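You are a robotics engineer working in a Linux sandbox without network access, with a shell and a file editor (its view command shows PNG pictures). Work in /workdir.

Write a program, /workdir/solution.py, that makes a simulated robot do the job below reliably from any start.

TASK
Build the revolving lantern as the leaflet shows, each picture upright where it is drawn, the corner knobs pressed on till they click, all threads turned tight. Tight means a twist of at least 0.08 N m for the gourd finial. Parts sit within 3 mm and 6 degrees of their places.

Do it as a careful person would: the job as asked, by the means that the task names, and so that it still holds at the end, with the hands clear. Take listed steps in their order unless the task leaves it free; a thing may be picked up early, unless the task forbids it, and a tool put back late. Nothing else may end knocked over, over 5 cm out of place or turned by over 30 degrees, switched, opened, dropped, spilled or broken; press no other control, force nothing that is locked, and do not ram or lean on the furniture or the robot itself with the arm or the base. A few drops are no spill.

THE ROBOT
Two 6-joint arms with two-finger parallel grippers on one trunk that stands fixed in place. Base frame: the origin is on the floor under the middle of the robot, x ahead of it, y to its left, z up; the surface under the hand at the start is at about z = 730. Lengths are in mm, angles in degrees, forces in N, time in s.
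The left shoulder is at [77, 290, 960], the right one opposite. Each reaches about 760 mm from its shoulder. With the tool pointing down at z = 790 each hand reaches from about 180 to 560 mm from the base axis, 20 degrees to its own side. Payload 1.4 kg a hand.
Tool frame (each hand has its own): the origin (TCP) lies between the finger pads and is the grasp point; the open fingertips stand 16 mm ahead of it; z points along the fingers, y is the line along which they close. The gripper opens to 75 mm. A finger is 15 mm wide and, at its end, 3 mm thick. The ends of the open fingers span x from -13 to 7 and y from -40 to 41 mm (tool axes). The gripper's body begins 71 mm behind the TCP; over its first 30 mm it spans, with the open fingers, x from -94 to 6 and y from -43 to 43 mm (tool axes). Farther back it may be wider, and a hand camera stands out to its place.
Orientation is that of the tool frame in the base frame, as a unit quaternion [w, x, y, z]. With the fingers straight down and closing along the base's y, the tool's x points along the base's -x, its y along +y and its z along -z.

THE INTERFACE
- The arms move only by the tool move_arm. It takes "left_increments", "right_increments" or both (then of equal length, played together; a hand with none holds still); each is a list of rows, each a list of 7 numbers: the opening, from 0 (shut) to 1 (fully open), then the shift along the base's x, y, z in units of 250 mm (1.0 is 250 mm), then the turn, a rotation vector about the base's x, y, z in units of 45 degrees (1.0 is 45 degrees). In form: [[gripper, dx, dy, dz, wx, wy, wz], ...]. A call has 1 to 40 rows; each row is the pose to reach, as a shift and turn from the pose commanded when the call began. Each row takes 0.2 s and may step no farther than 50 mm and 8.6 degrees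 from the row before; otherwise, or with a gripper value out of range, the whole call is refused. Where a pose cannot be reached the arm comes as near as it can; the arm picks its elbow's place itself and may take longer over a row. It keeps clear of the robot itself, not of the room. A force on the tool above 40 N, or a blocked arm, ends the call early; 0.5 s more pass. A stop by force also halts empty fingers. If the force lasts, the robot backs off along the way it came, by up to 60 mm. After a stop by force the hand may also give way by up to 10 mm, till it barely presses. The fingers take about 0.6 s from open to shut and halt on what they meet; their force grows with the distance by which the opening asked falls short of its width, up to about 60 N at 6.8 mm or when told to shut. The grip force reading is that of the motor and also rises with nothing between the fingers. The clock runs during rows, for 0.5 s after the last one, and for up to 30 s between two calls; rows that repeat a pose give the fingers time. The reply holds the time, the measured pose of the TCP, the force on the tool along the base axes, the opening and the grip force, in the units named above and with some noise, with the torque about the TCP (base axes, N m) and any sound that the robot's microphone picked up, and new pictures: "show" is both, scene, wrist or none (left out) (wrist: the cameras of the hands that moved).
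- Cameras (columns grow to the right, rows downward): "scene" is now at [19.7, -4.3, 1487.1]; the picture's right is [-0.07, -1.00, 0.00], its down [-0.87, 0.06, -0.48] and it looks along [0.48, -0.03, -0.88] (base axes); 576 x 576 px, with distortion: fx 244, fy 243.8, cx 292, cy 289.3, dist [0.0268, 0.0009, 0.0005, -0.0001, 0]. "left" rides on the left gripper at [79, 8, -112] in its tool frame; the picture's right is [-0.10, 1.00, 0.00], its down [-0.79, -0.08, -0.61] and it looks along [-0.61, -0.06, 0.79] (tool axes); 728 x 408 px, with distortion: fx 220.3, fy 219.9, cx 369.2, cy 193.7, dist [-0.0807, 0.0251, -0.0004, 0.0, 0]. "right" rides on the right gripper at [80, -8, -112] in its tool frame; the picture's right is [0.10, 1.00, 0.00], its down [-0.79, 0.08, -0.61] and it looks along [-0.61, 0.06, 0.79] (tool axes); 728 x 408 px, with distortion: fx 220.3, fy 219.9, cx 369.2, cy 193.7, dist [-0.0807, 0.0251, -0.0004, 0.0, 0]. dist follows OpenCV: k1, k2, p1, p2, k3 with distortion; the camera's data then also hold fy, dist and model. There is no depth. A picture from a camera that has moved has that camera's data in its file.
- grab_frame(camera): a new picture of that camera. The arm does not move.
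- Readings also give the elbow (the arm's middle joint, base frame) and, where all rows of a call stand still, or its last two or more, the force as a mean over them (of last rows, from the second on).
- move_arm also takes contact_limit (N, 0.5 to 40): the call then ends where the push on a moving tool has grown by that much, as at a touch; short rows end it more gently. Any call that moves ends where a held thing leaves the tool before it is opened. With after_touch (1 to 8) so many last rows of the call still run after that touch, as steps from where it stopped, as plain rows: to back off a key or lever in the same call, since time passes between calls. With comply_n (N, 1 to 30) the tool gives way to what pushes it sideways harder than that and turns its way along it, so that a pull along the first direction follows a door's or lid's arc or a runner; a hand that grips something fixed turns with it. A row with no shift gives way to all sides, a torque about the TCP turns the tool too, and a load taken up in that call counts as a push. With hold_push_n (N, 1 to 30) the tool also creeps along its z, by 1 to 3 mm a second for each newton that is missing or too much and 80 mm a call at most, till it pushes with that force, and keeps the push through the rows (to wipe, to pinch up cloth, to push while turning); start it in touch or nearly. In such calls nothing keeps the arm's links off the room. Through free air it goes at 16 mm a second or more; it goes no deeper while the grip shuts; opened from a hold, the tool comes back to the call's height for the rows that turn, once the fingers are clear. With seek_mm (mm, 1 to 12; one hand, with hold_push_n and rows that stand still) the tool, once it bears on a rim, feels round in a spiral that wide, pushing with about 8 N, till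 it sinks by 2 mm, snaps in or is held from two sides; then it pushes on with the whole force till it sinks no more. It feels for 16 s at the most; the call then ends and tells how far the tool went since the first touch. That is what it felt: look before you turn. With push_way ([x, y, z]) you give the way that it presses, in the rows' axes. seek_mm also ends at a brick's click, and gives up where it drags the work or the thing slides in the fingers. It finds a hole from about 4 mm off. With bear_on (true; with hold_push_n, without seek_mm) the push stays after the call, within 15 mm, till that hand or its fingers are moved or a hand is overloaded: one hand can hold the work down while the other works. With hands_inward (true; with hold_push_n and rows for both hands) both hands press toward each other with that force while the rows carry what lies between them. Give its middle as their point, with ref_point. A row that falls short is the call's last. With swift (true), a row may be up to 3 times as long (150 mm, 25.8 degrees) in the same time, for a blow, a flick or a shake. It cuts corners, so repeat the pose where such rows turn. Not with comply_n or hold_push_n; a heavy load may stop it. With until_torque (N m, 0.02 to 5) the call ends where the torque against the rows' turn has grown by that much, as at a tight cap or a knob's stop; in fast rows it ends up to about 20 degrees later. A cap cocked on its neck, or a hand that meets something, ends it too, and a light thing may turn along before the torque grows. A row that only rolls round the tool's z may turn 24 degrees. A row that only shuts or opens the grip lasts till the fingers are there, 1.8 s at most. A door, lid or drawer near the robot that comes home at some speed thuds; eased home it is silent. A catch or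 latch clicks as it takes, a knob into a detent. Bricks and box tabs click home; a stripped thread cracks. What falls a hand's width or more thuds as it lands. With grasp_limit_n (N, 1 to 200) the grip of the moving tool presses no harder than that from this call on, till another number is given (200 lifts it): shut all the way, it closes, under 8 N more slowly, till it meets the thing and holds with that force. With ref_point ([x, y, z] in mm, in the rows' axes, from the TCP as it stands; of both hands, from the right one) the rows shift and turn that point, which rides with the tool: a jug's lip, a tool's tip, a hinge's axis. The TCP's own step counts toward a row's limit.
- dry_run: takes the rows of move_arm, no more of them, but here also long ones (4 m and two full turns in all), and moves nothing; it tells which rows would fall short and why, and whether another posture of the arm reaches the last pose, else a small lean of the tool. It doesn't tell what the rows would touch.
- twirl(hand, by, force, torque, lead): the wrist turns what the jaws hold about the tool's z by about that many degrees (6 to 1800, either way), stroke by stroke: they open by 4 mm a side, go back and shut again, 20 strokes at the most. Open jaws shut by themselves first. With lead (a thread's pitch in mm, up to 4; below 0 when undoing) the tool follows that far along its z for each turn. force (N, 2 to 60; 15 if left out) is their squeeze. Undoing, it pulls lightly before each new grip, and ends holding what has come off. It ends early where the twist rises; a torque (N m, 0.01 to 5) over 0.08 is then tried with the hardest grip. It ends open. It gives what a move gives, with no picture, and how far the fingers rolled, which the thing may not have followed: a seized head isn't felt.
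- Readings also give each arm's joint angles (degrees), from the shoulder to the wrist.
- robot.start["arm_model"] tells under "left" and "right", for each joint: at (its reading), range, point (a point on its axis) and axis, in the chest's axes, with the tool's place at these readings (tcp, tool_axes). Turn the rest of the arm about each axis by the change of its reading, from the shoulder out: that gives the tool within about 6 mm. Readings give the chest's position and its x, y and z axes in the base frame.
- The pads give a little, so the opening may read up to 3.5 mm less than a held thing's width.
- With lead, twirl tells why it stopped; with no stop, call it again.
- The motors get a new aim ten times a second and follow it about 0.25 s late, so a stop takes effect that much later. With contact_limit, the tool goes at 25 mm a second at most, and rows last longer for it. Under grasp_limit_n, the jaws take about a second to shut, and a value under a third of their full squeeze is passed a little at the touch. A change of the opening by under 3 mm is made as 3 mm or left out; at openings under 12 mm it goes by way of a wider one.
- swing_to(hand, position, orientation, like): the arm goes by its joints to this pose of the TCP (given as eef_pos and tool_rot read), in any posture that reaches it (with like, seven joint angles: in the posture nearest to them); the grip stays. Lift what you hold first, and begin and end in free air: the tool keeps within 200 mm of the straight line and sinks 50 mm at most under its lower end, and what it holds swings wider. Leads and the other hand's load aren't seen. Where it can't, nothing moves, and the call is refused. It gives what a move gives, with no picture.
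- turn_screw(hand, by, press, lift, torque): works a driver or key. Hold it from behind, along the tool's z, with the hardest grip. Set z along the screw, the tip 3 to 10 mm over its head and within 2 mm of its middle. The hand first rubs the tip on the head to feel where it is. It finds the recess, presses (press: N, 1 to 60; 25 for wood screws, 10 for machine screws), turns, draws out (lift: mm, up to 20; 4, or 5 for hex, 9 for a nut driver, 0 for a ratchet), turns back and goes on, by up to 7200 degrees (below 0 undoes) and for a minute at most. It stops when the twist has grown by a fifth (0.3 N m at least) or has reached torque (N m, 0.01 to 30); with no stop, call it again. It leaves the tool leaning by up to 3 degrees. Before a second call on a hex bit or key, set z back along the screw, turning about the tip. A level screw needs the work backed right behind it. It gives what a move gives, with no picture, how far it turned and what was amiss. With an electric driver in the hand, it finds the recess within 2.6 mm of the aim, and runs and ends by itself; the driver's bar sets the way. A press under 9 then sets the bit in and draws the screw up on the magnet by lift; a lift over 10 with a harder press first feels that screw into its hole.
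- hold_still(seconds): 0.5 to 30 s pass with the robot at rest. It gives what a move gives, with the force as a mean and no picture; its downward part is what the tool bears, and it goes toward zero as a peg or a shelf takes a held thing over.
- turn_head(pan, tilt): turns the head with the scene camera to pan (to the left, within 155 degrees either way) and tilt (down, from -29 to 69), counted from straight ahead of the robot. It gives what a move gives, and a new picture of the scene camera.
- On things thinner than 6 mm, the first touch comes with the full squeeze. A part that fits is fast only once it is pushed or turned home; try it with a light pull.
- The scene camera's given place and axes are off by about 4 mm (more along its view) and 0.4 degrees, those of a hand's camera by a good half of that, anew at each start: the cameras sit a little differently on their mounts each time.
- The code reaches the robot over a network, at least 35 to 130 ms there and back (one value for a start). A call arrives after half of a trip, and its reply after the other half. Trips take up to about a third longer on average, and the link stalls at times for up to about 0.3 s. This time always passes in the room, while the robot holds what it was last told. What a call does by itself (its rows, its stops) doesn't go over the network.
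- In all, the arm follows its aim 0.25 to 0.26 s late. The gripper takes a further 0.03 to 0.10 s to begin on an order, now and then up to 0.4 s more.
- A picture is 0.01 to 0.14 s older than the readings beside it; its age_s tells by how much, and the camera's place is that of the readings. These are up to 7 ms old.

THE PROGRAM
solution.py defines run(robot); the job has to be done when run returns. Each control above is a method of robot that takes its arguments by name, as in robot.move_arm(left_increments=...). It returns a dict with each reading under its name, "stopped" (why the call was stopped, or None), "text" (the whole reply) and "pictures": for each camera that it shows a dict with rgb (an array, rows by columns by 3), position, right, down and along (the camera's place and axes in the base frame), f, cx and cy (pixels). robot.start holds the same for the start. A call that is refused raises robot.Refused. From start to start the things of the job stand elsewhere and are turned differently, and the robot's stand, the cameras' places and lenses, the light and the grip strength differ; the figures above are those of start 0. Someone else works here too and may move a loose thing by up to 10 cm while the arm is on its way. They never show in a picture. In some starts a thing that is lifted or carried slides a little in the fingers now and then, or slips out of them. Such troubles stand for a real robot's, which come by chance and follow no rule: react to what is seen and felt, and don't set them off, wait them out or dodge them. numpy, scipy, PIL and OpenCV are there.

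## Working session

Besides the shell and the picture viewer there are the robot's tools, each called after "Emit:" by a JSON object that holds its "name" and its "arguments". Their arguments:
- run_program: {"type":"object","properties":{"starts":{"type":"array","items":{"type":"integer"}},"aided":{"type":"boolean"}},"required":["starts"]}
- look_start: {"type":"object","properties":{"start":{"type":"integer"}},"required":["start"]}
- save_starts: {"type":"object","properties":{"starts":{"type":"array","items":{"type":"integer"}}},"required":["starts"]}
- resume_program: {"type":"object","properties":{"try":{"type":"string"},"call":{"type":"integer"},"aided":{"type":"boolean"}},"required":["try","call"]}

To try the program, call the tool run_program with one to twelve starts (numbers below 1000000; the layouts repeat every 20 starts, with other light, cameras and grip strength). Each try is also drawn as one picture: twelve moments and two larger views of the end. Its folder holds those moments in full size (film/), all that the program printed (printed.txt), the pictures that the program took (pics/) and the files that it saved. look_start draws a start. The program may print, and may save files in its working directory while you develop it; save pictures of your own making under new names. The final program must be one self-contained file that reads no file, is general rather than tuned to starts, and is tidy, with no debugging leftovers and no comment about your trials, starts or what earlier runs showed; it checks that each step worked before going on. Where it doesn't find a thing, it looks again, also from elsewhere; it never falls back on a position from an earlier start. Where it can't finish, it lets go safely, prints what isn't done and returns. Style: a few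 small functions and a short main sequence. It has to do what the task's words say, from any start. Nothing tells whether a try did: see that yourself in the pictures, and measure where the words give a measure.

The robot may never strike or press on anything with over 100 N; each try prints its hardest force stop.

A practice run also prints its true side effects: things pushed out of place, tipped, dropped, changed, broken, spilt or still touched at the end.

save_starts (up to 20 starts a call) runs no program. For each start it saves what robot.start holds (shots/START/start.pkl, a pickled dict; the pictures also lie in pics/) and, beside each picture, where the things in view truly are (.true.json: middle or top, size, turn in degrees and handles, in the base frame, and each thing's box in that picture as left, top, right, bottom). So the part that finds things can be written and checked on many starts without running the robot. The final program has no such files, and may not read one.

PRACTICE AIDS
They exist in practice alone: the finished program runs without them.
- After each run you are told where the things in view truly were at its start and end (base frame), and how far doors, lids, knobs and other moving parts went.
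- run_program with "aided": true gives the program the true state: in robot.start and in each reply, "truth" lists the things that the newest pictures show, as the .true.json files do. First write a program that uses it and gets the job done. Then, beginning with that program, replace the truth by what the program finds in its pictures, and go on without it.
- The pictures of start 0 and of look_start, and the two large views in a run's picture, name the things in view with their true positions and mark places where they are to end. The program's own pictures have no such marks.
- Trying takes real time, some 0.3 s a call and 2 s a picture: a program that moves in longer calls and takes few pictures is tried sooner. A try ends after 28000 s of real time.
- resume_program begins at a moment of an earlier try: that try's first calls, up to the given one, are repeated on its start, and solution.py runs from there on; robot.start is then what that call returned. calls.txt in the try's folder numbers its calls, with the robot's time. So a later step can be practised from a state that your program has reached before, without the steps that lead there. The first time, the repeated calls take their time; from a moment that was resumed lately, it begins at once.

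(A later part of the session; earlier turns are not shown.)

```bash
cd /workdir/dev; cat src/a_geom.py src/b_see.py
```

```text
"""Builds the revolving lantern.

Every part is a model of convex solids that is fitted to the edges in the pictures. The arms learn their own errors on the
lantern's base. For each part in turn one hand takes it and sets it into its seat, while the other hand's camera looks on.
"""
import contextlib
import dataclasses
import functools
import itertools

import cv2
import numpy as np
from scipy.linalg import block_diag
from scipy.spatial import ConvexHull
from scipy.spatial.transform import Rotation


# ---------------------------------------------------------------- poses (4 x 4, mm and degrees)

def pose(place=(0, 0, 0), turn=(0, 0, 0)):
    """A pose from a position and a rotation vector."""
    out = np.eye(4)
    out[:3, :3] = cv2.Rodrigues(np.radians(np.array(turn, float)))[0]
    out[:3, 3] = place
    return out


def at(x=0., y=0., z=0., yaw=0.):
    return pose((x, y, z), (0, 0, yaw))


def inv(frame):
    out = np.eye(4)
    out[:3, :3] = frame[:3, :3].T
    out[:3, 3] = -frame[:3, 3] @ frame[:3, :3]
    return out


def carry(frame, points):
    return np.asarray(points, float) @ frame[:3, :3].T + frame[:3, 3]


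def turn_of(frame):
    return Rotation.from_matrix(frame[:3, :3]).as_rotvec(degrees=True)


def yaw_of(frame):
    return np.degrees(np.arctan2(frame[1, 0], frame[0, 0]))


def wrap(angle, period=360):
    return (angle + period / 2) % period - period / 2


def norm(vectors):
    return np.linalg.norm(vectors, axis=-1)


def unit(vectors):
    return vectors / (norm(vectors)[..., None] + 1e-12)


# ---------------------------------------------------------------- solids

class Piece:
    """A convex solid."""

    def __init__(self, corners):
        self.corners = np.array(corners, float)
        hull = ConvexHull(self.corners)
        self.planes, self.faces = np.unique(hull.equations.round(6), axis=0), self.corners[hull.simplices]

    def outline(self, eye):
        """The closed chain of corners that bounds the solid as seen from eye."""
        rays = self.corners - eye
        ahead = unit(unit(rays).mean(0))
        across = unit(np.cross(ahead, (.36, .48, .8)))
        flat = rays @ np.c_[across, np.cross(ahead, across)] / np.maximum(rays @ ahead, 1e-3)[:, None]
        return self.corners[cv2.convexHull(flat.astype('f4'), returnPoints=False, clockwise=True)[:, 0]]

    def blocks(self, eye, points, reach):
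        """Whether the sight lines to the points, taken reach times as long, pass through it."""
        start = self.planes[:, :3] @ eye + self.planes[:, 3]
        slope = (points - eye) @ self.planes[:, :3].T
        slope[np.abs(slope) < 1e-9] = 1e-9
        cross = -start / slope
        enter = np.where(slope < 0, cross, 0).max(1)
        return enter < np.where(slope > 0, cross, reach).min(1).clip(max=reach)

    def cloud(self):
        """Points spread over its surface, about 6 mm apart."""
        count = int(np.ptp(self.corners, axis=0).max() / 6) + 1
        shares = np.array([(a, b, count - a - b) for a in range(count + 1) for b in range(count + 1 - a)]) / count
        points = (shares @ self.faces).reshape(-1, 3)
        return points[np.unique((points / 6).round(), axis=0, return_index=True)[1]]

    def gap(self, points):
        return (points @ self.planes[:, :3].T + self.planes[:, 3]).max(-1)


def ring(radius, z, x=0., y=0., count=32):
    angle = np.arange(count) * 2 * np.pi / count
    return np.c_[x + radius * np.cos(angle), y + radius * np.sin(angle), np.full(count, z)]


def oblong(half_x, half_y, z, x=0., y=0.):
    return np.array([(x + a * half_x, y + b * half_y, z) for a, b in ((1, 1), (-1, 1), (-1, -1), (1, -1))], float)


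def turned(*profile, count=32):
    """A solid of revolution from (radius, z) pairs."""
    return Piece(np.vstack([ring(radius, z, count=count) for radius, z in profile]))


def block(half_x, half_y, low, high, x=0., y=0.):
    return Piece(np.vstack([oblong(half_x, half_y, z, x, y) for z in (low, high)]))


# ---------------------------------------------------------------- pictures

def soft(value, low, high):
    return np.clip((value - low) / (high - low), 0, 1)


def red(rgb):
    r, g, b = np.moveaxis(rgb, -1, 0)
    return soft((r + b - 2 * g) / (r + g + b + 60), .01, .14) * soft((r - g) / (r + g + 40), .02, .12)


def lacquer(rgb):
    """Red paint in the light, against other colours and against the dark of a hole or a side."""
    return red(rgb) * soft(rgb[..., 0], 25, 130)


def yellow(rgb):
    r, g, b = np.moveaxis(rgb, -1, 0)
    return soft((np.minimum(r, g) - b) / (g + b + 30), .02, .18)


def gold(rgb):
    r, g, b = np.moveaxis(rgb, -1, 0)
    return soft((np.minimum(r, g) - b) / (g + b + 30), .1, .5)


def wood(rgb):
    r, g, b = np.moveaxis(rgb, -1, 0)
    return yellow(rgb) * (1 - soft((np.minimum(r, g) - b) / (g + b + 30), .36, .52))


def green(rgb):
    r, g, b = np.moveaxis(rgb, -1, 0)
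    return soft((g - np.maximum(r, b)) / (g + r + 30), -.02, .16)


def blue(rgb):
    r, g, b = np.moveaxis(rgb, -1, 0)
    return soft((b - r) / (b + r + 30), .05, .3)


def pale(rgb):
    return 1 - soft(np.ptp(rgb, axis=-1) / (rgb.max(-1) + 30), .2, .35)


def dark(rgb):
    return -bright(rgb)


def bright(rgb):
    return np.log(rgb.sum(-1) + 30)


def look_up(image, pixels):
    grid = np.clip(pixels, -9, 2000).astype('f4').reshape(len(pixels), -1, 2)
    found = cv2.remap(image, grid, None, cv2.INTER_LINEAR, borderMode=cv2.BORDER_REPLICATE)
    return found.reshape(pixels.shape[:-1] + image.shape[2:])


def colour_cast(data):
    """A camera's colour cast, from the dark greys in a picture, which are mostly the robot's own."""
    pixels = np.asarray(data['rgb'], 'f4')[::2, ::2].reshape(-1, 3) + .5
    pixels = pixels[(pixels[:, 1] > 20) & (pixels[:, 1] < 80)]
    hues, middle = np.log(pixels / pixels[:, 1:2]), np.zeros(3, 'f4')
    for width in (.25, .15, .1, .08, .06):
        middle = np.median(hues[np.abs(hues - middle).max(1) < width], 0)
    return np.exp(middle) / np.float32((1, 1, .98))


class Picture:
    """One picture with its lens; points are given in the camera's frame."""

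    def __init__(self, data, cast=1):
        self.rgb, self.levels = np.asarray(data['rgb'], 'f4') / cast, {}
        self.focal = np.array([data['f'], data.get('fy', data['f'])])
        self.middle = np.array([data['cx'], data['cy']])
        self.dist = np.array(data.get('dist', np.zeros(5)), float)
        self.size = np.array(self.rgb.shape[1::-1])
        self.free = np.ones(self.rgb.shape[:2], 'f4')
        self.eye = pose(data['position'])
        self.eye[:3, :3] = Rotation.from_matrix(np.c_[data['right'], data['down'], data['along']]).as_matrix()

    def pixels(self, points):
        flat = points[..., :2] / np.maximum(points[..., 2:], 1.)
        x, y = np.moveaxis(flat, -1, 0)
        r2 = x * x + y * y
        k1, k2, p1, p2, _ = self.dist
        skew = np.stack([2 * p1 * x * y + p2 * (r2 + 2 * x * x), p1 * (r2 + 2 * y * y) + 2 * p2 * x * y], -1)
        return (flat * (1 + k1 * r2 + k2 * r2 * r2)[..., None] + skew) * self.focal + self.middle

    def rays(self, pixels):
        lens = np.array([[self.focal[0], 0, self.middle[0]], [0, self.focal[1], self.middle[1]], [0, 0, 1]])
        flat = cv2.undistortPointsIter(np.array(pixels, float).reshape(-1, 1, 2), lens, self.dist, None, None,
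                                       (cv2.TERM_CRITERIA_COUNT, 30, 0))[:, 0]
        return np.c_[flat, np.ones(len(flat))]

    def shows(self, pixels, margin=3):
        return ((pixels > margin) & (pixels < self.size - 1 - margin)).all(-1)

    def overlooks(self, points):
        """Whether it looks down steeply enough on points in the base frame to tell where they are."""
        return unit(self.eye[:3, 3] - points)[..., 2] > .6

    def colours(self, pixels):
        return look_up(self.rgb, pixels)

    def level(self, pixels, tint, blur):
        if (tint, blur) not in self.levels:
            self.levels[tint, blur] = cv2.GaussianBlur(tint(self.rgb).astype('f4'), (0, 0), blur)
        return look_up(self.levels[tint, blur], pixels)

    def claim(self, shape, frame):
        """Marks the pixels of a thing that has been found, so that they count for no other."""
        for piece in shape.pieces:
            points = carry(inv(self.eye) @ frame, np.vstack([piece.corners, piece.cloud]))
            points = points[unit(points)[:, 2] > .35]
            if len(points):
                cv2.fillConvexPoly(self.free, cv2.convexHull(self.pixels(points).round().astype('i4')), 0.)

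    def edges(self, pixels, outward, tint, width):
        """How far outward each pixel's edge lies, where the tint falls off, and how clear it is."""
        steps = np.arange(-width - 1.5, width + 1.6, .5)
        level = tint(self.colours(pixels[:, None] + outward[:, None] * steps[:, None]))
        fall = level[:, :-6] + level[:, 1:-5] + level[:, 2:-4] - level[:, 4:-2] - level[:, 5:-1] - level[:, 6:]
        best = (fall * (1 - .3 * (steps[3:-3] / width) ** 2)).argmax(1)
        shift, clear = steps[3:-3][best], fall[np.arange(len(best)), best] / 3
        near = np.arange(-2, 2.1, .5)
        for _ in range(2):
            rgb = self.colours(pixels[:, None] + outward[:, None] * (shift[:, None] + near)[..., None])
            contrast = rgb[:, 0] - rgb[:, -1]
            share = ((rgb - rgb[:, -1:]) * contrast[:, None]).sum(-1) / (contrast ** 2).sum(-1).clip(1)[:, None]
            shift = shift + np.clip(share.clip(0, 1).sum(1) * .5 - 2.25, -.75, .75)
        return shift, soft(clear, .1, .4) * soft(norm(contrast), 8, 30)


class Shape:
    """A body of convex pieces, and flat marks on it: loops with the tint inside if counterclockwise from above.

    Both are given with the tint that sets them off, or pieces with None if their outline is not to be looked for.
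    """

    def __init__(self, solids, marks=()):
        self.solids, self.marks = list(solids), list(marks)
        self.pieces = [piece for piece, _ in solids]

    def __add__(self, other):
        return Shape(self.solids + other.solids, self.marks + other.marks)

    def moved(self, frame, traced=True):
        return Shape([(Piece(carry(frame, piece.corners)), tint if traced else None) for piece, tint in self.solids],
                     [(carry(frame, loop), tint) for loop, tint in self.marks if traced])

    def cloud(self):
        return np.vstack([piece.cloud for piece in self.pieces])

    def samples(self, picture, frame, covers=(), spacing=3.):
        """Visible points on its edges, their directions and tints; frame and covers are in the camera's frame."""
        eye = inv(frame)[:3, 3]
        loops = [(piece.outline(eye), tint, piece) for piece, tint in self.solids if tint]
        loops += [(loop, tint, None) for loop, tint in self.marks
                  if abs(unit(np.cross(loop[1] - loop[0], loop[2] - loop[1])) @ unit(loop.mean(0) - eye)) > .2]
        points, ways, tints = [np.zeros((0, 3))], [np.zeros((0, 3))], []
        for loop, tint, own in loops:
            sides = np.roll(loop, -1, 0) - loop
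            sight = loop + sides / 2 - eye
            length = norm(np.cross(sides, unit(sight))) / norm(sight) * picture.focal[0]
            ends = np.r_[0, np.cumsum(length)]
            count = int(np.clip(ends[-1] / spacing, 10, 240))
            along = (np.arange(count) + .5) * ends[-1] / count
            side = np.searchsorted(ends, along) - 1
            point = loop[side] + sides[side] * ((along - ends[side]) / length[side])[:, None]
            way = unit(sides[side])
            outside = point + unit(np.cross(point - eye, way)) * .004 * norm(point - eye)[:, None]
            seen = np.ones(count, bool)
            for piece in self.pieces:
                if piece is not own:
                    seen &= ~(piece.blocks(eye, outside, 9.) if own else piece.blocks(eye, point, .995))
            points.append(point[seen])
            ways.append(way[seen])
            tints += [tint] * seen.sum()
        points, ways, tints = np.vstack(points), np.vstack(ways), np.array(tints, object)
        ahead = carry(frame, points)
        seen = picture.shows(picture.pixels(ahead)) & (ahead[:, 2] > 10)
        seen &= ~hidden(ahead, covers)
        return points[seen], ways[seen], tints[seen]


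def seen_from(frame, bodies):
    """Shapes with their frames, given in another frame."""
    return [(shape, frame @ place) for shape, place in bodies]


def hidden(points, covers, margin=.008):
    """Which points (camera frame) lie behind, or within an angle of, the covers: (shape, frame) pairs."""
    out = np.zeros(len(points), bool)
    nudges = margin * np.array([(1, 0, 0), (-1, 0, 0), (0, 1, 0), (0, -1, 0)])
    spread = (points + nudges[:, None] * points[:, 2:]).reshape(-1, 3)
    for shape, frame in covers:
        back = inv(frame)
        local = carry(back, spread)
        for piece in shape.pieces:
            out |= piece.blocks(back[:3, 3], local, .995).reshape(4, -1).any(0)
    return out


def normals(picture, frame, points, ways):
    pixels = picture.pixels(carry(frame, points))
    way = unit(picture.pixels(carry(frame, points + .1 * ways)) - pixels)
    return pixels, np.c_[-way[:, 1], way[:, 0]]


def worth(picture, shape, frame, way, covers):
    """How much a picture would tell of a shape's shift along a way; all is given in the camera's frame."""
    points, ways, _ = shape.samples(picture, frame, covers)
    points, ways = carry(frame, points), ways @ frame[:3, :3].T
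    distance = norm(points) / 170
    weights = np.minimum(distance ** 2, 1 / distance) * picture.shows(picture.pixels(points), 30)
    return (unit(np.cross(points, ways)) @ way) ** 2 @ weights


def rarity(outward):
    """Weights under which edges of a rare direction, such as a rod's ends, are not outvoted by the others."""
    weights = ((outward @ outward.T) ** 8).sum(1) ** -.6
    return weights / weights.sum()


def fit(picture, shape, place, spread, start, covers=(), widths=(4, 3, 2, 1.5)):
    """Fits unknowns of covariance spread so that the shape's edges meet those in the picture.

    place(unknowns) is the shape's frame in the camera's. Blur may shift all edges of a tint a little in or out.
    Returns the unknowns, their covariance and the share of the edges that was found.
    """
    points, ways, tints = shape.samples(picture, place(start), covers)
    if len(points) < 8:
        return start, spread, 0.
    count, kinds = len(start), list(dict.fromkeys(tints))
    swell = np.array([tints == tint for tint in kinds], float).T
    prior = block_diag(np.linalg.inv(spread), np.eye(len(kinds)) / .25 ** 2)
    x = np.r_[start, np.zeros(len(kinds))]
    for width in widths:
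        pixels, outward = normals(picture, place(x[:count]), points, ways)
        shift, weight = np.zeros(len(pixels)), np.zeros(len(pixels))
        for tint in kinds:
            these = tints == tint
            shift[these], weight[these] = picture.edges(pixels[these], outward[these], tint, width)
        shift -= swell @ x[count:]
        nudged = np.array([picture.pixels(carry(place(x[:count] + step), points)) for step in .01 * np.eye(count)])
        slopes = np.c_[((nudged - pixels) * outward).sum(-1).T / .01, swell]
        step = np.zeros(len(x))
        for scale in np.geomspace(width / 2, width / 5, 4):
            trust = weight / (1 + ((shift - slopes @ step) / scale) ** 2) / max(scale, .6) ** 2
            information = prior + slopes.T @ (slopes * trust[:, None])
            step = np.linalg.solve(information, slopes.T @ (trust * shift) - prior @ x)
        x = x + step
    share = rarity(outward) @ ((np.abs(shift - slopes @ step) < .8) & (weight > .25))
    return x[:count], np.linalg.inv(information)[:count, :count], share


def search(picture, shape, frames, covers=(), reach=2.5):
    """How well the shape matches the picture in each of many frames near to the first."""
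    points, ways, tints = shape.samples(picture, frames[0], covers, spacing=6.)
    if not len(points):
        return np.zeros(len(frames))
    turns, places = frames[:, :3, :3].transpose(0, 2, 1), frames[:, None, :3, 3]
    pixels = picture.pixels(points @ turns + places)
    way = unit(picture.pixels((points + .1 * ways) @ turns + places) - pixels)
    outward = np.stack([-way[..., 1], way[..., 0]], -1) * reach
    score, weights = np.zeros(len(frames)), rarity(outward[0] / reach)
    for tint in set(tints):
        these = tints == tint
        inner, outer = (picture.level(pixels[:, these] + side * outward[:, these], tint, reach / 2) for side in (-1, 1))
        counts = picture.shows(pixels[:, these]) * look_up(picture.free, pixels[:, these] - outward[:, these])
        score += ((inner - outer).clip(-.3, .6) * counts) @ weights[these]
    return score


def poses(twists):
    """Many poses at once, from rows of a shift and a rotation vector."""
    out = np.tile(np.eye(4), (len(twists), 1, 1))
    out[:, :3, :3], out[:, :3, 3] = Rotation.from_rotvec(twists[:, 3:], degrees=True).as_matrix(), twists[:, :3]
    return out


def find(picture, shape, place, spread, covers=()):
    """Like fit, for one shape, but first tries many values of the unknowns."""
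    frame = place(np.zeros(len(spread)))
    nudged = [inv(frame) @ place(step) for step in .1 * np.eye(len(spread))]
    slopes = np.array([np.r_[change[:3, 3], turn_of(change)] for change in nudged]) / .1
    draws = np.random.default_rng(0).normal(size=(1500, len(spread))) @ np.linalg.cholesky(spread).T
    draws[0], best = 0, np.zeros(len(spread))
    for scale, reach in ((1.2, 3.), (.3, 2.)):
        trials = best + scale * draws
        best = trials[search(picture, shape, frame @ poses(trials @ slopes), covers, reach).argmax()]
    found = fit(picture, shape, place, spread, best, covers)
    for scale in (.1, .2, .3, .45, .6):
        if found[2] < .88:
            trials = found[0] + scale * draws[1:]
            start = trials[search(picture, shape, frame @ poses(trials @ slopes), covers, 1.2).argmax()]
            again = fit(picture, shape, place, spread, start, covers, (2.5, 2, 1.5, 1.5))
            found = again if again[2] > found[2] + .04 else found
    return found


def sharpen(picture, shape, frame):
    """The best score of an upright shape near a frame, and the frame that gives it."""
    trials = frame @ poses(np.random.default_rng(0).uniform(-1, 1, (400, 6)) * (6, 6, 0, 0, 0, 7))
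    scores = search(picture, shape, inv(picture.eye) @ trials, reach=1.2)
    return scores.max(), trials[scores.argmax()]


def hunt(picture, shape, tint, period, spots, count):
    """Tries an upright shape on the spots where its tint shows. Returns the best distinct scores and frames."""
    back, step = inv(picture.eye), min(period, 15)
    ahead = carry(back, spots[:, None] + np.outer((.2, .5, .85), (0, 0, shape.cloud[:, 2].max())))
    pixels = picture.pixels(ahead)
    tinted = picture.level(pixels, tint, 2.5) * look_up(picture.free, pixels) > .2
    spots = spots[(tinted & picture.shows(pixels) & (ahead[..., 2] > 80)).any(1) & picture.overlooks(spots)]
    tiles, scores, frames, found = spots[:, :2] // 120, [np.zeros(0)], [np.zeros((0, 4, 4))], []
    for tile in np.unique(tiles, axis=0):
        near = spots[(tiles == tile).all(1)]
        near = near[norm(near - near.mean(0)).argsort()]
        for yaw in np.arange(0, period, step / 2 if period > 90 else step):
            frames.append(poses(np.c_[near, np.tile((0, 0, yaw), (len(near), 1))]))
            scores.append(search(picture, shape, back @ frames[-1], reach=2.))
    scores, frames = np.hstack(scores), np.vstack(frames)
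    while len(scores) and len(found) < count:
        found.append(sharpen(picture, shape, frames[scores.argmax()]))
        apart = norm(frames[:, :2, 3] - found[-1][1][:2, 3]) > 25
        scores, frames = scores[apart], frames[apart]
    return sorted(found, key=lambda entry: -entry[0])


def confirm(pictures, shape, frame):
    """How much all the pictures speak for an upright shape near a frame, and the frame that they agree on."""
    merit, frames, weights = 0, [frame], [1e-9]
    for picture in (picture for picture in pictures if picture.overlooks(frame[:3, 3])):
        pixels = picture.pixels(carry(inv(picture.eye) @ frame, shape.cloud))
        inside = picture.shows(pixels)
        score, best = sharpen(picture, shape, frame)
        merit += score * inside.mean() - .1 * (inside * look_up(picture.free, pixels)).mean()
        frames.append(best)
        weights.append(max(score * inside.mean(), .01) ** 3)
    place = np.average([best[:3, 3] for best in frames], 0, weights)
    return merit, at(*place, yaw_of(frames[np.argmax(weights)]))
```

```bash
cd /workdir/dev; cat src/c_parts.py src/d_arm.py
```

```text
# ---------------------------------------------------------------- the parts, each in its own frame with z up

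TABLE, TRAY, DECK = 730., 736., 754.
CORNERS = ((60, 60), (-60, 60), (-60, -60), (60, -60))
WELLS = ((0, 33), (0, -33))

BASE = Shape([(block(75, 75, -14, 0), None), (block(75, 75, -.1, 0), lacquer), (block(2, 36, -1, 2.5, 74.5), None)], [
    (loop[::-1], lacquer) for loop in [oblong(4.5, 35, 0, 70), ring(4.05, 0)]
    + [oblong(5.1, 5.1, 0, *corner) for corner in CORNERS] + [ring(19.6, 0, *well) for well in WELLS]])
BASE_AFAR = Shape([(block(75, 75, -14, 0), red)], [(loop, bright) for loop, _ in BASE.marks[1:]])
PLATE = np.linspace((70, -30, 0), (70, 30, 0), 21)
CANDLE = Shape([(turned((17.5, 0), (19, 1.5), (19, 25)), None)], [(ring(18.7, 25), bright)])
SPINDLE = Shape([(turned((6, 12), (6, 99)), yellow), (turned((2.5, 0), (4, 3), (4, 12)), yellow),
                 (turned((2.7, 99), (2.7, 117), (1, 122)), None)])
SPINDLE_HOLDER = Shape([(turned((15, 0), (15, 10)), None)])
DRUM = Shape([(turned((7, 53), (7, 64)), yellow), (turned((40.5, 0), (40.5, 52)), None)],
             [(ring(38.8, 52)[::-1], bright), (ring(3, 64)[::-1], bright)])
DRUM_AFAR = Shape([(turned((7, 53), (7, 64)), yellow), (turned((40.5, 0), (40.5, 52)), None)], [(ring(37, 52), dark)]
                  + [(carry(at(yaw=yaw), oblong(14, 2.5, 52.5, 22)), tint) for yaw in (0, 120, 240) for tint in (yellow, bright)])
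WHEEL = Shape([(turned((40, 0), (40, 7)), yellow), (turned((7, 0), (7, 17)), None)], [(ring(7, 17), red), (ring(3, 17)[::-1], lacquer)])
GROOVE = ((9.05, -1.8, 13), (9.05, -1.8, 131), (9.05, 1.8, 131), (9.05, 1.8, 13))
POST = Shape([(block(9, 9, 12, 138), yellow), (Piece([*oblong(3.5, 3.5, 0), *block(5, 5, 2, 12).corners]), yellow),
              (turned((4, 138), (4, 152), (1.5, 160)), yellow)],
             [(carry(at(yaw=yaw), GROOVE), bright) for yaw in (0, 90, 180, 270)])
POST_HOLDER = Shape([(block(12, 12, 0, 10), yellow)])
FIELD = ((-46.5, -1.55, 6), (46.5, -1.55, 6), (46.5, -1.55, 118), (-46.5, -1.55, 118))
PANELS = {tint: Shape([(Piece([*oblong(52, 1.5, 0), *block(54.5, 1.5, 4, 124).corners]), yellow)],
                      [(oblong(50, 1.5, 124.1), bright)] + [(carry(at(yaw=yaw), FIELD), tint) for yaw in (0, 180)])
          for tint in (red, gold, blue, green)}
STILE = Shape([(block(4, 1.5, 4, 124, x=-50.5), wood)])
RACK = Shape([(block(43, 6, 0, 10), None)])
ROOF = Shape([(block(75, 75, 0, 8), None), (block(75, 75, 7.9, 8), lacquer), (turned((8.5, 8), (8.5, 20)), None),
              (turned((3, 20), (3, 30)), None)],
             [(loop[::-1], lacquer) for x, y in CORNERS for loop in (ring(4.6, 8, x, y), oblong(20, 20, 8, x * .483, y * .483))])
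KNOB = Shape([(turned((9, 0), (9, 11), (7.6, 16), (4.3, 21.5)), gold)])
FINIAL = Shape([(turned((11.5, 0), (12.5, 12), (6.5, 19)), gold), (turned((6, 19), (8.2, 24.4), (6.5, 28), (1, 34)), gold)])

FINGER = [(x, y, z) for z, low, high, thick in ((16, -3, 7, 3), (-14, -19, 7, 13), (-48, -45, 7, 24.5), (-71, -48, 7, 24.5))
          for x in (low, high) for y in (0, thick)]
FINGERS = [Shape([(Piece(np.array(FINGER) * (1, side, 1)), None)]) for side in (1, -1)]
PALM = Shape([(Piece([(x, y, z) for x in (-94, 7) for y in (-46, 46) for z in (-67, -240)]), None)])
HOUSING = Shape([(Piece([(x, y, z) for x, z in ((97, -96), (113, -117), (80, -150), (0, -200), (0, -110))
                         for y in (-32, 32)]), None)])
BALL = 60 * unit(np.array([way for way in itertools.product(range(-2, 3), repeat=3) if max(map(abs, way)) == 2], float))
STAND = Shape([(block(125, 440, 800, 866, x=38), None)] + [(Piece([*ring(58, 860, 60, y, 12), *ring(58, 1200, 60, y, 12)]), None) for y in (300, -300)])


def hand(width):
    """The gripper's shapes with their frames in the tool's frame."""
    return [(FINGERS[0], at(y=width / 2)), (FINGERS[1], at(y=-width / 2)), (PALM, at())]


# ---------------------------------------------------------------- the arms

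JOINTS = [0, 1, 3, 4, 5, 6]
DOWN = pose(turn=(0, 180, 0))
OPENING = 75.
PINCH = (2, 0, 9)
BACKLASH = np.array([.18, .08, .05, .03, .1, .06])
FRICTION = np.array([.37, 1.35, .7, .5, .72, .6])
STIFFNESS = np.array([80, 80, 80, 10, 10, 10])
HOME = np.array([0, 24.4, 81, 74.5, 89.4, 0])

# What an arm learns from pictures: its joints' offsets, its camera's shift and turn on the mount, the passing play of the
# joints, the shift of the whole arm, the lantern's place and yaw, the shift and turn of a part in the fingers, and its tilt.
OFFSET, MOUNT, PLAY, SHIFT, SITE, SLIP, TILT = (slice(*ends) for ends in itertools.pairwise((0, 6, 12, 18, 21, 24, 30, 32)))
SIGMAS = np.array([.4, .4, .5, 2.4, 1.4, 2.6, 2, 2, 2, .2, .2, .2, .1, .15, .15, .22, .14, .12, 1.8, 1.8, 2.2, *np.ones(9), .3, .35])


class Trouble(Exception):
    """A step that did not work."""


class Lost(Trouble):
    """The lantern is not where it was."""


class Arm:
    """One arm. Its joints' true angles differ from the readings by offsets that are learnt from pictures."""

    def __init__(self, robot, side):
        self.robot, self.side = robot, side
        model, chest = robot.start['arm_model'][side], np.array(robot.start['chest position'])
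        self.zero, self.limits = np.array(model['at'])[JOINTS], np.array(model['range'], float)[JOINTS]
        self.limits += (3, -3)
        self.limits[2, 0] = 22
        self.pivots, self.axes = np.array(model['point'])[JOINTS] + chest, unit(np.array(model['axis'])[JOINTS])
        self.rest = pose(model['tcp'] + chest)
        self.rest[:3, :3] = Rotation.from_matrix(np.transpose(model['tool_axes'])).as_matrix()
        self.camera, self.cast = Picture(robot.start['pictures'][side]), colour_cast(robot.start['pictures'][side])
        self.mount = inv(self.rest) @ self.camera.eye
        self.read, self.sent, self.slack = self.zero.copy(), self.zero.copy(), np.zeros(6)
        self.lead, self.ways = np.array([-FRICTION, FRICTION]), np.ones(6)
        self.opening = self.width = min(robot.start[side + '_gripper_width'], OPENING)
        self.reply, self.load, self.caught, self.stale, self.mate = robot.start, [], False, False, None
        self.home_slopes, self.sighted = self.chain(HOME)[1][:3], self.zero
        self.errors, self.spread = np.zeros(len(SIGMAS)), np.diag(SIGMAS ** 2)
        self.errors[SHIFT], self.errors[TILT] = (1, 0, -6), (.2 * np.sign(self.pivots[0, 1]), -.7)

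    def links(self, angles):
        """The tool's pose at these angles, a point on each joint's axis, and the axes."""
        frame, pivots, axes = np.eye(4), np.zeros((6, 3)), np.zeros((6, 3))
        for j, change in enumerate(angles - self.zero):
            pivots[j], axes[j] = carry(frame, self.pivots[j]), frame[:3, :3] @ self.axes[j]
            swing = pose(turn=self.axes[j] * change)
            swing[:3, 3] = self.pivots[j] - swing[:3, :3] @ self.pivots[j]
            frame = frame @ swing
        return frame @ self.rest, pivots, axes

    def chain(self, angles):
        """The tool's pose at these angles, and how it moves for each degree of each joint."""
        frame, pivots, axes = self.links(angles)
        return frame, np.c_[np.radians(np.cross(axes, frame[:3, 3] - pivots)), axes].T

    def fade(self, angles):
        """How much of the play that was seen in the last picture is left at these angles."""
        return np.exp(-(np.abs(angles - self.sighted).max() / 20) ** 2)

    def truly(self, angles, errors=None):
        """Like chain, but where the tool truly is at these readings, which are about right at the home pose."""
        errors = self.errors if errors is None else errors
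        frame, slopes = self.chain(angles + errors[OFFSET] + errors[PLAY] * self.fade(angles) - self.slack)
        frame = pose(self.pivots[0], (*errors[TILT], 0)) @ pose(-self.pivots[0]) @ frame
        frame[:3, 3] += errors[SHIFT] - self.home_slopes @ errors[OFFSET]
        return frame, slopes

    def tool(self, errors=None):
        return self.truly(self.read, errors)[0]

    def lens(self, errors=None):
        """The camera's pose in the tool's frame."""
        shift, turn = (self.errors if errors is None else errors)[MOUNT].reshape(2, 3)
        return pose(shift) @ self.mount @ pose(turn=turn)

    def eye(self, errors=None):
        return self.tool(errors) @ self.lens(errors)

    def heading(self, point):
        """The direction from the shoulder to a point."""
        return np.degrees(np.arctan2(*(point[:2] - self.pivots[0, :2])[::-1]))

    def solve(self, goal, angles=None):
        """The readings at which the tool truly is at goal, leaning where it must, and its miss in mm and degrees."""
        if angles is None:
            heading = self.heading(goal[:3, 3])
            roll = wrap(heading - yaw_of(goal @ pose(turn=(0, 180, 0))))
            angles = np.array([heading * self.axes[0, 2], 30, 80, 50, 90, np.clip(roll, -110, 110) * self.axes[0, 2]])
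        weights, (low, high) = np.array([1, 1, 1, .7, .7, .7]), self.limits.T
        for _ in range(20):
            frame, slopes = self.truly(angles)
            miss = np.r_[goal[:3, 3] - frame[:3, 3], turn_of(goal @ inv(frame))]
            slopes, free = slopes * weights[:, None], np.ones(6, bool)
            for _ in range(3):
                step = np.linalg.solve(slopes.T @ slopes * np.outer(free, free) + .01 * np.eye(6),
                                       slopes.T @ (miss * weights) * free)
                stuck = (angles <= low) & (step < 0) | (angles >= high) & (step > 0)
                if not stuck.any():
                    break
                free &= ~stuck
            if np.abs(step).max() < .004:
                break
            angles = np.clip(angles + step * min(1, 25 / np.abs(step).max()), low, high)
        return angles, norm(miss)

    def series(self, goals, angles=None):
        """The readings for poses that are taken in turn."""
        return [angles := self.solve(goal, angles)[0] for goal in goals]

    def note(self, reply):
        """Takes in a reply; the TCP's reading refines the rounded joint angles."""
        angles = np.array(reply[self.side + '_joint angles'])[JOINTS]
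        frame, slopes = self.chain(angles)
        slopes = slopes[:3]
        miss = reply[self.side + '_eef_pos'] - frame[:3, 3]
        angles = angles + slopes.T @ np.linalg.solve(slopes @ slopes.T + 6 * np.eye(3), miss)
        self.slack = np.clip(self.slack + angles - self.read, -BACKLASH, BACKLASH)
        self.read, self.reply, self.width = angles, reply, reply[self.side + '_gripper_width']
        self.caught |= 'snap' in reply['text']

    def send(self, path, still=3, **options):
        """Plays a list of commanded joint angles, a row each."""
        if self.stale:
            self.rebase()
        path = [np.clip(angles, *(self.limits + (-2.5, 2.5)).T) for angles in path]
        rows, last = [], self.sent
        for angles in path:
            before, after = self.chain(last)[0], self.chain(angles)[0]
            count = int(max(norm(after[:3, 3] - before[:3, 3]) / 42, norm(turn_of(after @ inv(before))) / 7.5)) + 1
            rows += list(np.linspace(last, angles, count + 1)[1:])
            last = angles
        rows += [last] * still
        while rows:
            start, steps = self.chain(self.sent)[0], []
            while rows and len(steps) < 40 and (not steps or norm(steps[-1][4:]) < 3.3):
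                self.sent = rows.pop(0)
                frame = self.chain(self.sent)[0]
                steps.append([float(self.opening / OPENING), *((frame[:3, 3] - start[:3, 3]) / 250).tolist(),
                              *(turn_of(frame @ inv(start)) / 45).tolist()])
            self.note(self.robot.move_arm(**{self.side + '_increments': steps}, **options))
            hitch = self.reply['stopped'] or 'out of reach' in self.reply['text'] and 'out of reach'
            if hitch:
                for arm in (self, self.mate):
                    arm.note(self.reply)
                    arm.sent, arm.stale = arm.read, True
                raise Trouble(f'{self.side} arm stopped: {hitch}')

    def reaches(self, stops):
        """Asks the robot whether the arm keeps clear of its trunk through these joint readings."""
        start, rows, turn = self.chain(self.sent)[0], [], np.zeros(3)
        for angles in (*np.linspace(self.read, stops[0], 7)[1:], *stops[1:]):
            frame = self.chain(angles + (0, 2, 1, -.5, 0, 0))[0]
            short = turn_of(frame @ inv(start))
            turn = min(short, short - 360 * unit(short), key=lambda way: norm(way - turn))
            rows.append([.5, *((frame[:3, 3] - start[:3, 3]) / 250).tolist(), *(turn / 45).tolist()])
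        text = self.robot.dry_run(**{self.side + '_increments': rows})['text']
        return 'short' not in text or 'other arm' in text

    def follow(self, path, free=True, still=3, **options):
        """Leads the joints' readings along path, each pushed just far enough ahead to beat its friction."""
        path = np.array([self.read, *path])
        moves = np.diff(path, axis=0)
        ways = np.zeros_like(moves)
        for i in range(len(moves)):
            ahead = path[min(i + 3, len(moves))] - path[i]
            ways[i] = np.where(np.abs(ahead) > .03, np.sign(ahead), ways[i - 1])
        leads = self.lead.mean(0) + ways * (self.lead[1] - self.lead[0]) / 2
        slack = functools.reduce(lambda slack, move: np.clip(slack + move, -BACKLASH, BACKLASH), moves, self.slack)
        self.send(path[1:] + leads, still, **options)
        self.slack = slack
        if free:
            moved = (self.read - path[max(0, len(path) - 6)]) * ways[-1] > .12
            short = (path[-1] - self.read) * ways[-1] > .06
            change = np.clip(path[-1] - self.read, -1, 1) * np.where(moved, .4, short * .8)
            self.lead[0] += change * np.where(ways[-1] < 0, 1, .15)
            self.lead[1] += change * np.where(ways[-1] > 0, 1, .15)

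    def line(self, goal, step):
        """Joint readings along the straight line from where the tool is to goal."""
        start, angles, path = self.tool(), self.read, []
        shift, turn = goal[:3, 3] - start[:3, 3], turn_of(goal @ inv(start))
        count = int(max(norm(shift), norm(turn) * 5) / step) + 1
        for share in np.arange(1, count + 1) / count:
            frame = pose(turn=turn * share) @ start
            frame[:3, 3] = start[:3, 3] + shift * share
            angles, miss = self.solve(frame, angles)
            path.append(angles)
        if miss > 15:
            raise Trouble(f'{self.side} arm cannot reach {goal[:3, 3].round()}')
        return path

    def move(self, goal, step=15., **options):
        """Goes straight to goal, slowing down at the end."""
        path = self.line(goal, step)
        last = path[-2] if len(path) > 1 else self.read
        self.follow(path[:-1] + [last + (path[-1] - last) * share for share in (.5, .8, 1)], **options)

    def balls(self, angles):
        """The middles of four balls that hold the elbow, the forearm and the wrist."""
        pivots = self.links(angles)[1]
        return np.array([pivots[2], pivots[2:4].mean(0), pivots[3], pivots[4]])

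    def gap(self, angles, cloud, width, load=()):
        """How far the arm and its load keep from the points of cloud, the robot's stand and the trays."""
        tool, bodies = self.truly(angles)[0], [*hand(width), (HOUSING, at()), *load]
        own = np.vstack([carry(tool @ frame, piece.corners) for shape, frame in bodies[2:] for piece in shape.pieces])
        skin = np.vstack([own, carry(tool, HOUSING.cloud[::5]), carry(tool, PALM.cloud[::15])])
        gaps = [own[:, 2].min() - TRAY] + [piece.gap(skin).min() for piece in STAND.pieces]
        gaps += [norm(cloud - ball).min() - norm(BALL[0]) for ball in self.balls(angles)]
        cloud = cloud[norm(cloud - tool[:3, 3]) < 260]
        if len(cloud):
            gaps += [piece.gap(carry(inv(tool @ frame), cloud)).min() for shape, frame in bodies for piece in shape.pieces]
        return min(gaps)

    def route(self, stops):
        """Joint readings for each row of a way through stops, eased at each."""
        path = []
        for start, end in zip(stops, stops[1:]):
            before, after = self.chain(start)[0], self.chain(end)[0]
            rows = max(np.abs((end - start) / (5, 5, 6, 7, 7, 7.5)).max(), norm(turn_of(after @ inv(before))) / 7,
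                       norm(after[:3, 3] - before[:3, 3]) / 38)
            if rows > .02:
                speeds = np.minimum(np.arange(1., rows + 3.5), 3)
                speeds = np.minimum(speeds, speeds[::-1])
                path += [start + (end - start) * share for share in np.cumsum(speeds) / speeds.sum()]
        return path or [stops[-1]]

    def raised(self, angles, height):
        frame = self.truly(angles)[0]
        return angles if frame[2, 3] > height else self.solve(at(z=height - frame[2, 3]) @ frame, angles)[0]

    def swing(self, end, cloud):
        """Goes by the joints, as high as it takes to clear the points of cloud, the more the farther from its ends."""
        def survey(path):
            return (np.array([self.gap(angles, cloud, max(self.width, self.opening), self.load) for angles in path]),
                    np.array([self.chain(angles)[0][:3, 3] for angles in path]))

        (tight, ends), best = survey([self.read, end]), None
        for height in np.r_[0, np.arange(ends[:, 2].min() + 40, 1130, 35)]:
            path = self.route([self.read, self.raised(self.read, height), self.raised(end, height), end])
            gaps, places = survey(np.vstack([np.linspace(a, b, 3)[1:] for a, b in zip([self.read, *path], path)]))
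            margin = (gaps - (tight - 1.5 + .3 * norm((places[:, None] - ends)[..., :2])).min(1).clip(max=30)).min()
            if best is None or margin > best[0] + 1:
                best = margin, gaps.min(), path
            if margin >= 0:
                break
        log('swing', self.side, tight, round(best[0]), round(best[1]), round(height), len(best[2]))
        if best[1] < min(5, *tight - 1.5):
            raise Trouble(f'{self.side} arm finds no free way')
        self.follow(best[2])

    def stoop(self, goal, point, axis=(0, 0, 1), rise=28., free=True):
        """Brings a point of the tool straight along axis until the tool is at goal.

        On the way the tool turns a little about that point, so that every joint is under way and none sticks.
        """
        end = self.solve(goal, self.read)[0]
        slopes = self.truly(end)[1]
        turns = np.array(list(itertools.product(np.arange(-2, 2.1, .5), repeat=3)))
        twists = np.c_[np.radians(np.cross(goal[:3, :3] @ point, turns)) - rise * np.array(axis), turns]
        moves = np.linalg.solve(slopes.T @ slopes + .002 * np.eye(6), slopes.T @ twists.T).T
        merits = np.abs(moves).min(1).clip(max=1.1) - .06 * norm(turns) + .3 * (moves * self.ways > 0).all(1)
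        move = moves[merits.argmax()]
        self.ways = np.sign(move)
        path = end + self.ways * BACKLASH - self.slack - np.linspace(1, 0, int(rise / 4) + 1)[:, None] * move
        back = np.array(self.route([self.read, path[0]])) + np.where(path[0] > self.read, self.lead[1], self.lead[0])
        self.send([*back, *(path + np.where(move > 0, self.lead[1], self.lead[0]))])
        self.slack = self.ways * BACKLASH
        log('   stoop', move, path[-1] - self.read, self.lead[(move > 0).astype(int), range(6)], end)
        if free:
            short = (path[-1] - self.read).clip(-1.5, 1.5)
            self.lead[(move > 0).astype(int), range(6)] += .9 * short - .55 * short.clip(-.35, .35)

    def settle(self, goal, within=2.2):
        """Stoops along the fingers until their pinch is where goal has it."""
        lead = self.lead.copy()
        for _ in range(4):
            self.stoop(goal, PINCH, -goal[:3, 2])
            log('settle', carry(self.tool(), PINCH) - carry(goal, PINCH))
            if norm(carry(goal, PINCH) - carry(self.tool(), PINCH)) < within:
                return
        self.lead = lead

    def loaded(self, angles, force, point=(0, 0, 0)):
        """The angles to ask for, so that the joints' springs bear down on a point of the tool with a force."""
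        frame, slopes = self.truly(angles)
        levers = slopes[2] + np.radians(np.cross(slopes[3:].T, frame[:3, :3] @ point))[:, 2]
        return angles - force * np.degrees(np.degrees(levers) / 1000 / STIFFNESS)

    def press(self, point, forces, **options):
        self.send([self.loaded(self.read, force, point) for force in forces], **options)

    def rebase(self):
        """Makes the commanded pose a known one again, after the robot has changed it by itself."""
        frame = self.chain(self.read)[0]
        with contextlib.suppress(self.robot.Refused):
            reply = self.robot.swing_to(hand=self.side, position=frame[:3, 3].tolist(), like=np.insert(self.read, 2, 0).tolist(),
                                        orientation=np.roll(Rotation.from_matrix(frame[:3, :3]).as_quat(), 1).tolist())
            self.sent, self.stale = self.read, False
            self.note(reply)

    def grip(self, width, **options):
        """Moves the fingers, with the arm's joints eased so that they stay where they are."""
        self.opening = width
        self.send([self.read + self.lead.mean(0)], still=6, **options)
        return self.width

    def site(self, errors=None):
        """The lantern's frame, on the deck of its base."""
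        x, y, yaw = (self.errors if errors is None else errors)[SITE]
        return at(x, y, DECK, yaw)

    def bodies(self):
        """The shapes of the hand and its load, with their frames in the tool's."""
        return [*hand(self.width), (HOUSING, at()), *self.load]

    def cloud(self, angles):
        tool = self.truly(angles)[0]
        return np.vstack([carry(tool @ frame, shape.cloud[::3]) for shape, frame in self.bodies()]
                         + [ball + BALL for ball in self.balls(angles)])

    def forget(self, unknowns, values, sigmas):
        self.errors[unknowns], self.spread[unknowns], self.spread[:, unknowns] = values, 0, 0
        self.spread[unknowns, unknowns] = np.diag(np.square(sigmas))

    def expect(self, site, shift, turn):
        self.forget(SITE, (*site[:2, 3], yaw_of(site)), (shift, shift, turn))

    @contextlib.contextmanager
    def unlearning(self):
        """Afterwards the arm keeps only where it saw the lantern."""
        errors, spread = self.errors.copy(), self.spread.copy()
        try:
            yield
        finally:
            site, self.errors, self.spread = self.site(), errors, spread
            self.expect(site, 4, 2)

    def photo(self):
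        """A new picture, in which the joints' play may have changed."""
        keep = np.ones(len(SIGMAS))
        keep[PLAY], self.sighted = .8 * self.fade(self.read), self.read
        self.errors, self.spread = keep * self.errors, np.outer(keep, keep) * self.spread + np.diag((1 - keep ** 2) * SIGMAS ** 2)
        return Picture(self.robot.grab_frame(camera=self.side)['pictures'][self.side], self.cast)

    def learn(self, picture, shape, place, covers, unknowns, *doubts):
        """Learns from a shape whose frame in the camera's is place(errors). Tells whether it was seen.

        Some unknowns may have changed by the first of the doubts; a further one is taken if it fits clearly better.
        The covers, which may hide it, are given in the camera's frame.
        """
        best = None, None, .32
        for doubt in doubts:
            spread = self.spread.copy()
            spread[unknowns, unknowns] += np.diag(np.square(doubt))
            found = find(picture, shape, lambda x: place(self.errors + x), spread, covers)
            merit = found[2] - (unknowns == SLIP) * max(found[0] @ np.linalg.solve(spread, found[0]) - 10, 0) / 25
            log('learn', self.side, 'slip' if unknowns == SLIP else 'site', round(found[2], 2), (self.errors + found[0])[unknowns], round(merit, 2), (self.errors + found[0])[:9])
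            best = (*found[:2], merit) if merit > best[2] + .1 else best
            if best[2] > .8:
                break
        if best[0] is not None:
            self.errors, self.spread = self.errors + best[0], best[1]
        return best[0] is not None

    def sight(self, picture, shape, covers=(), drift=0.):
        """Learns from a picture of the lantern, which may have drifted by some mm. Tells whether it was seen."""
        covers = seen_from(inv(self.lens()), [*covers, *hand(self.width)])
        return self.learn(picture, shape, lambda errors: inv(self.eye(errors)) @ self.site(errors), covers, SITE,
                          (drift, drift, drift / 2))
```

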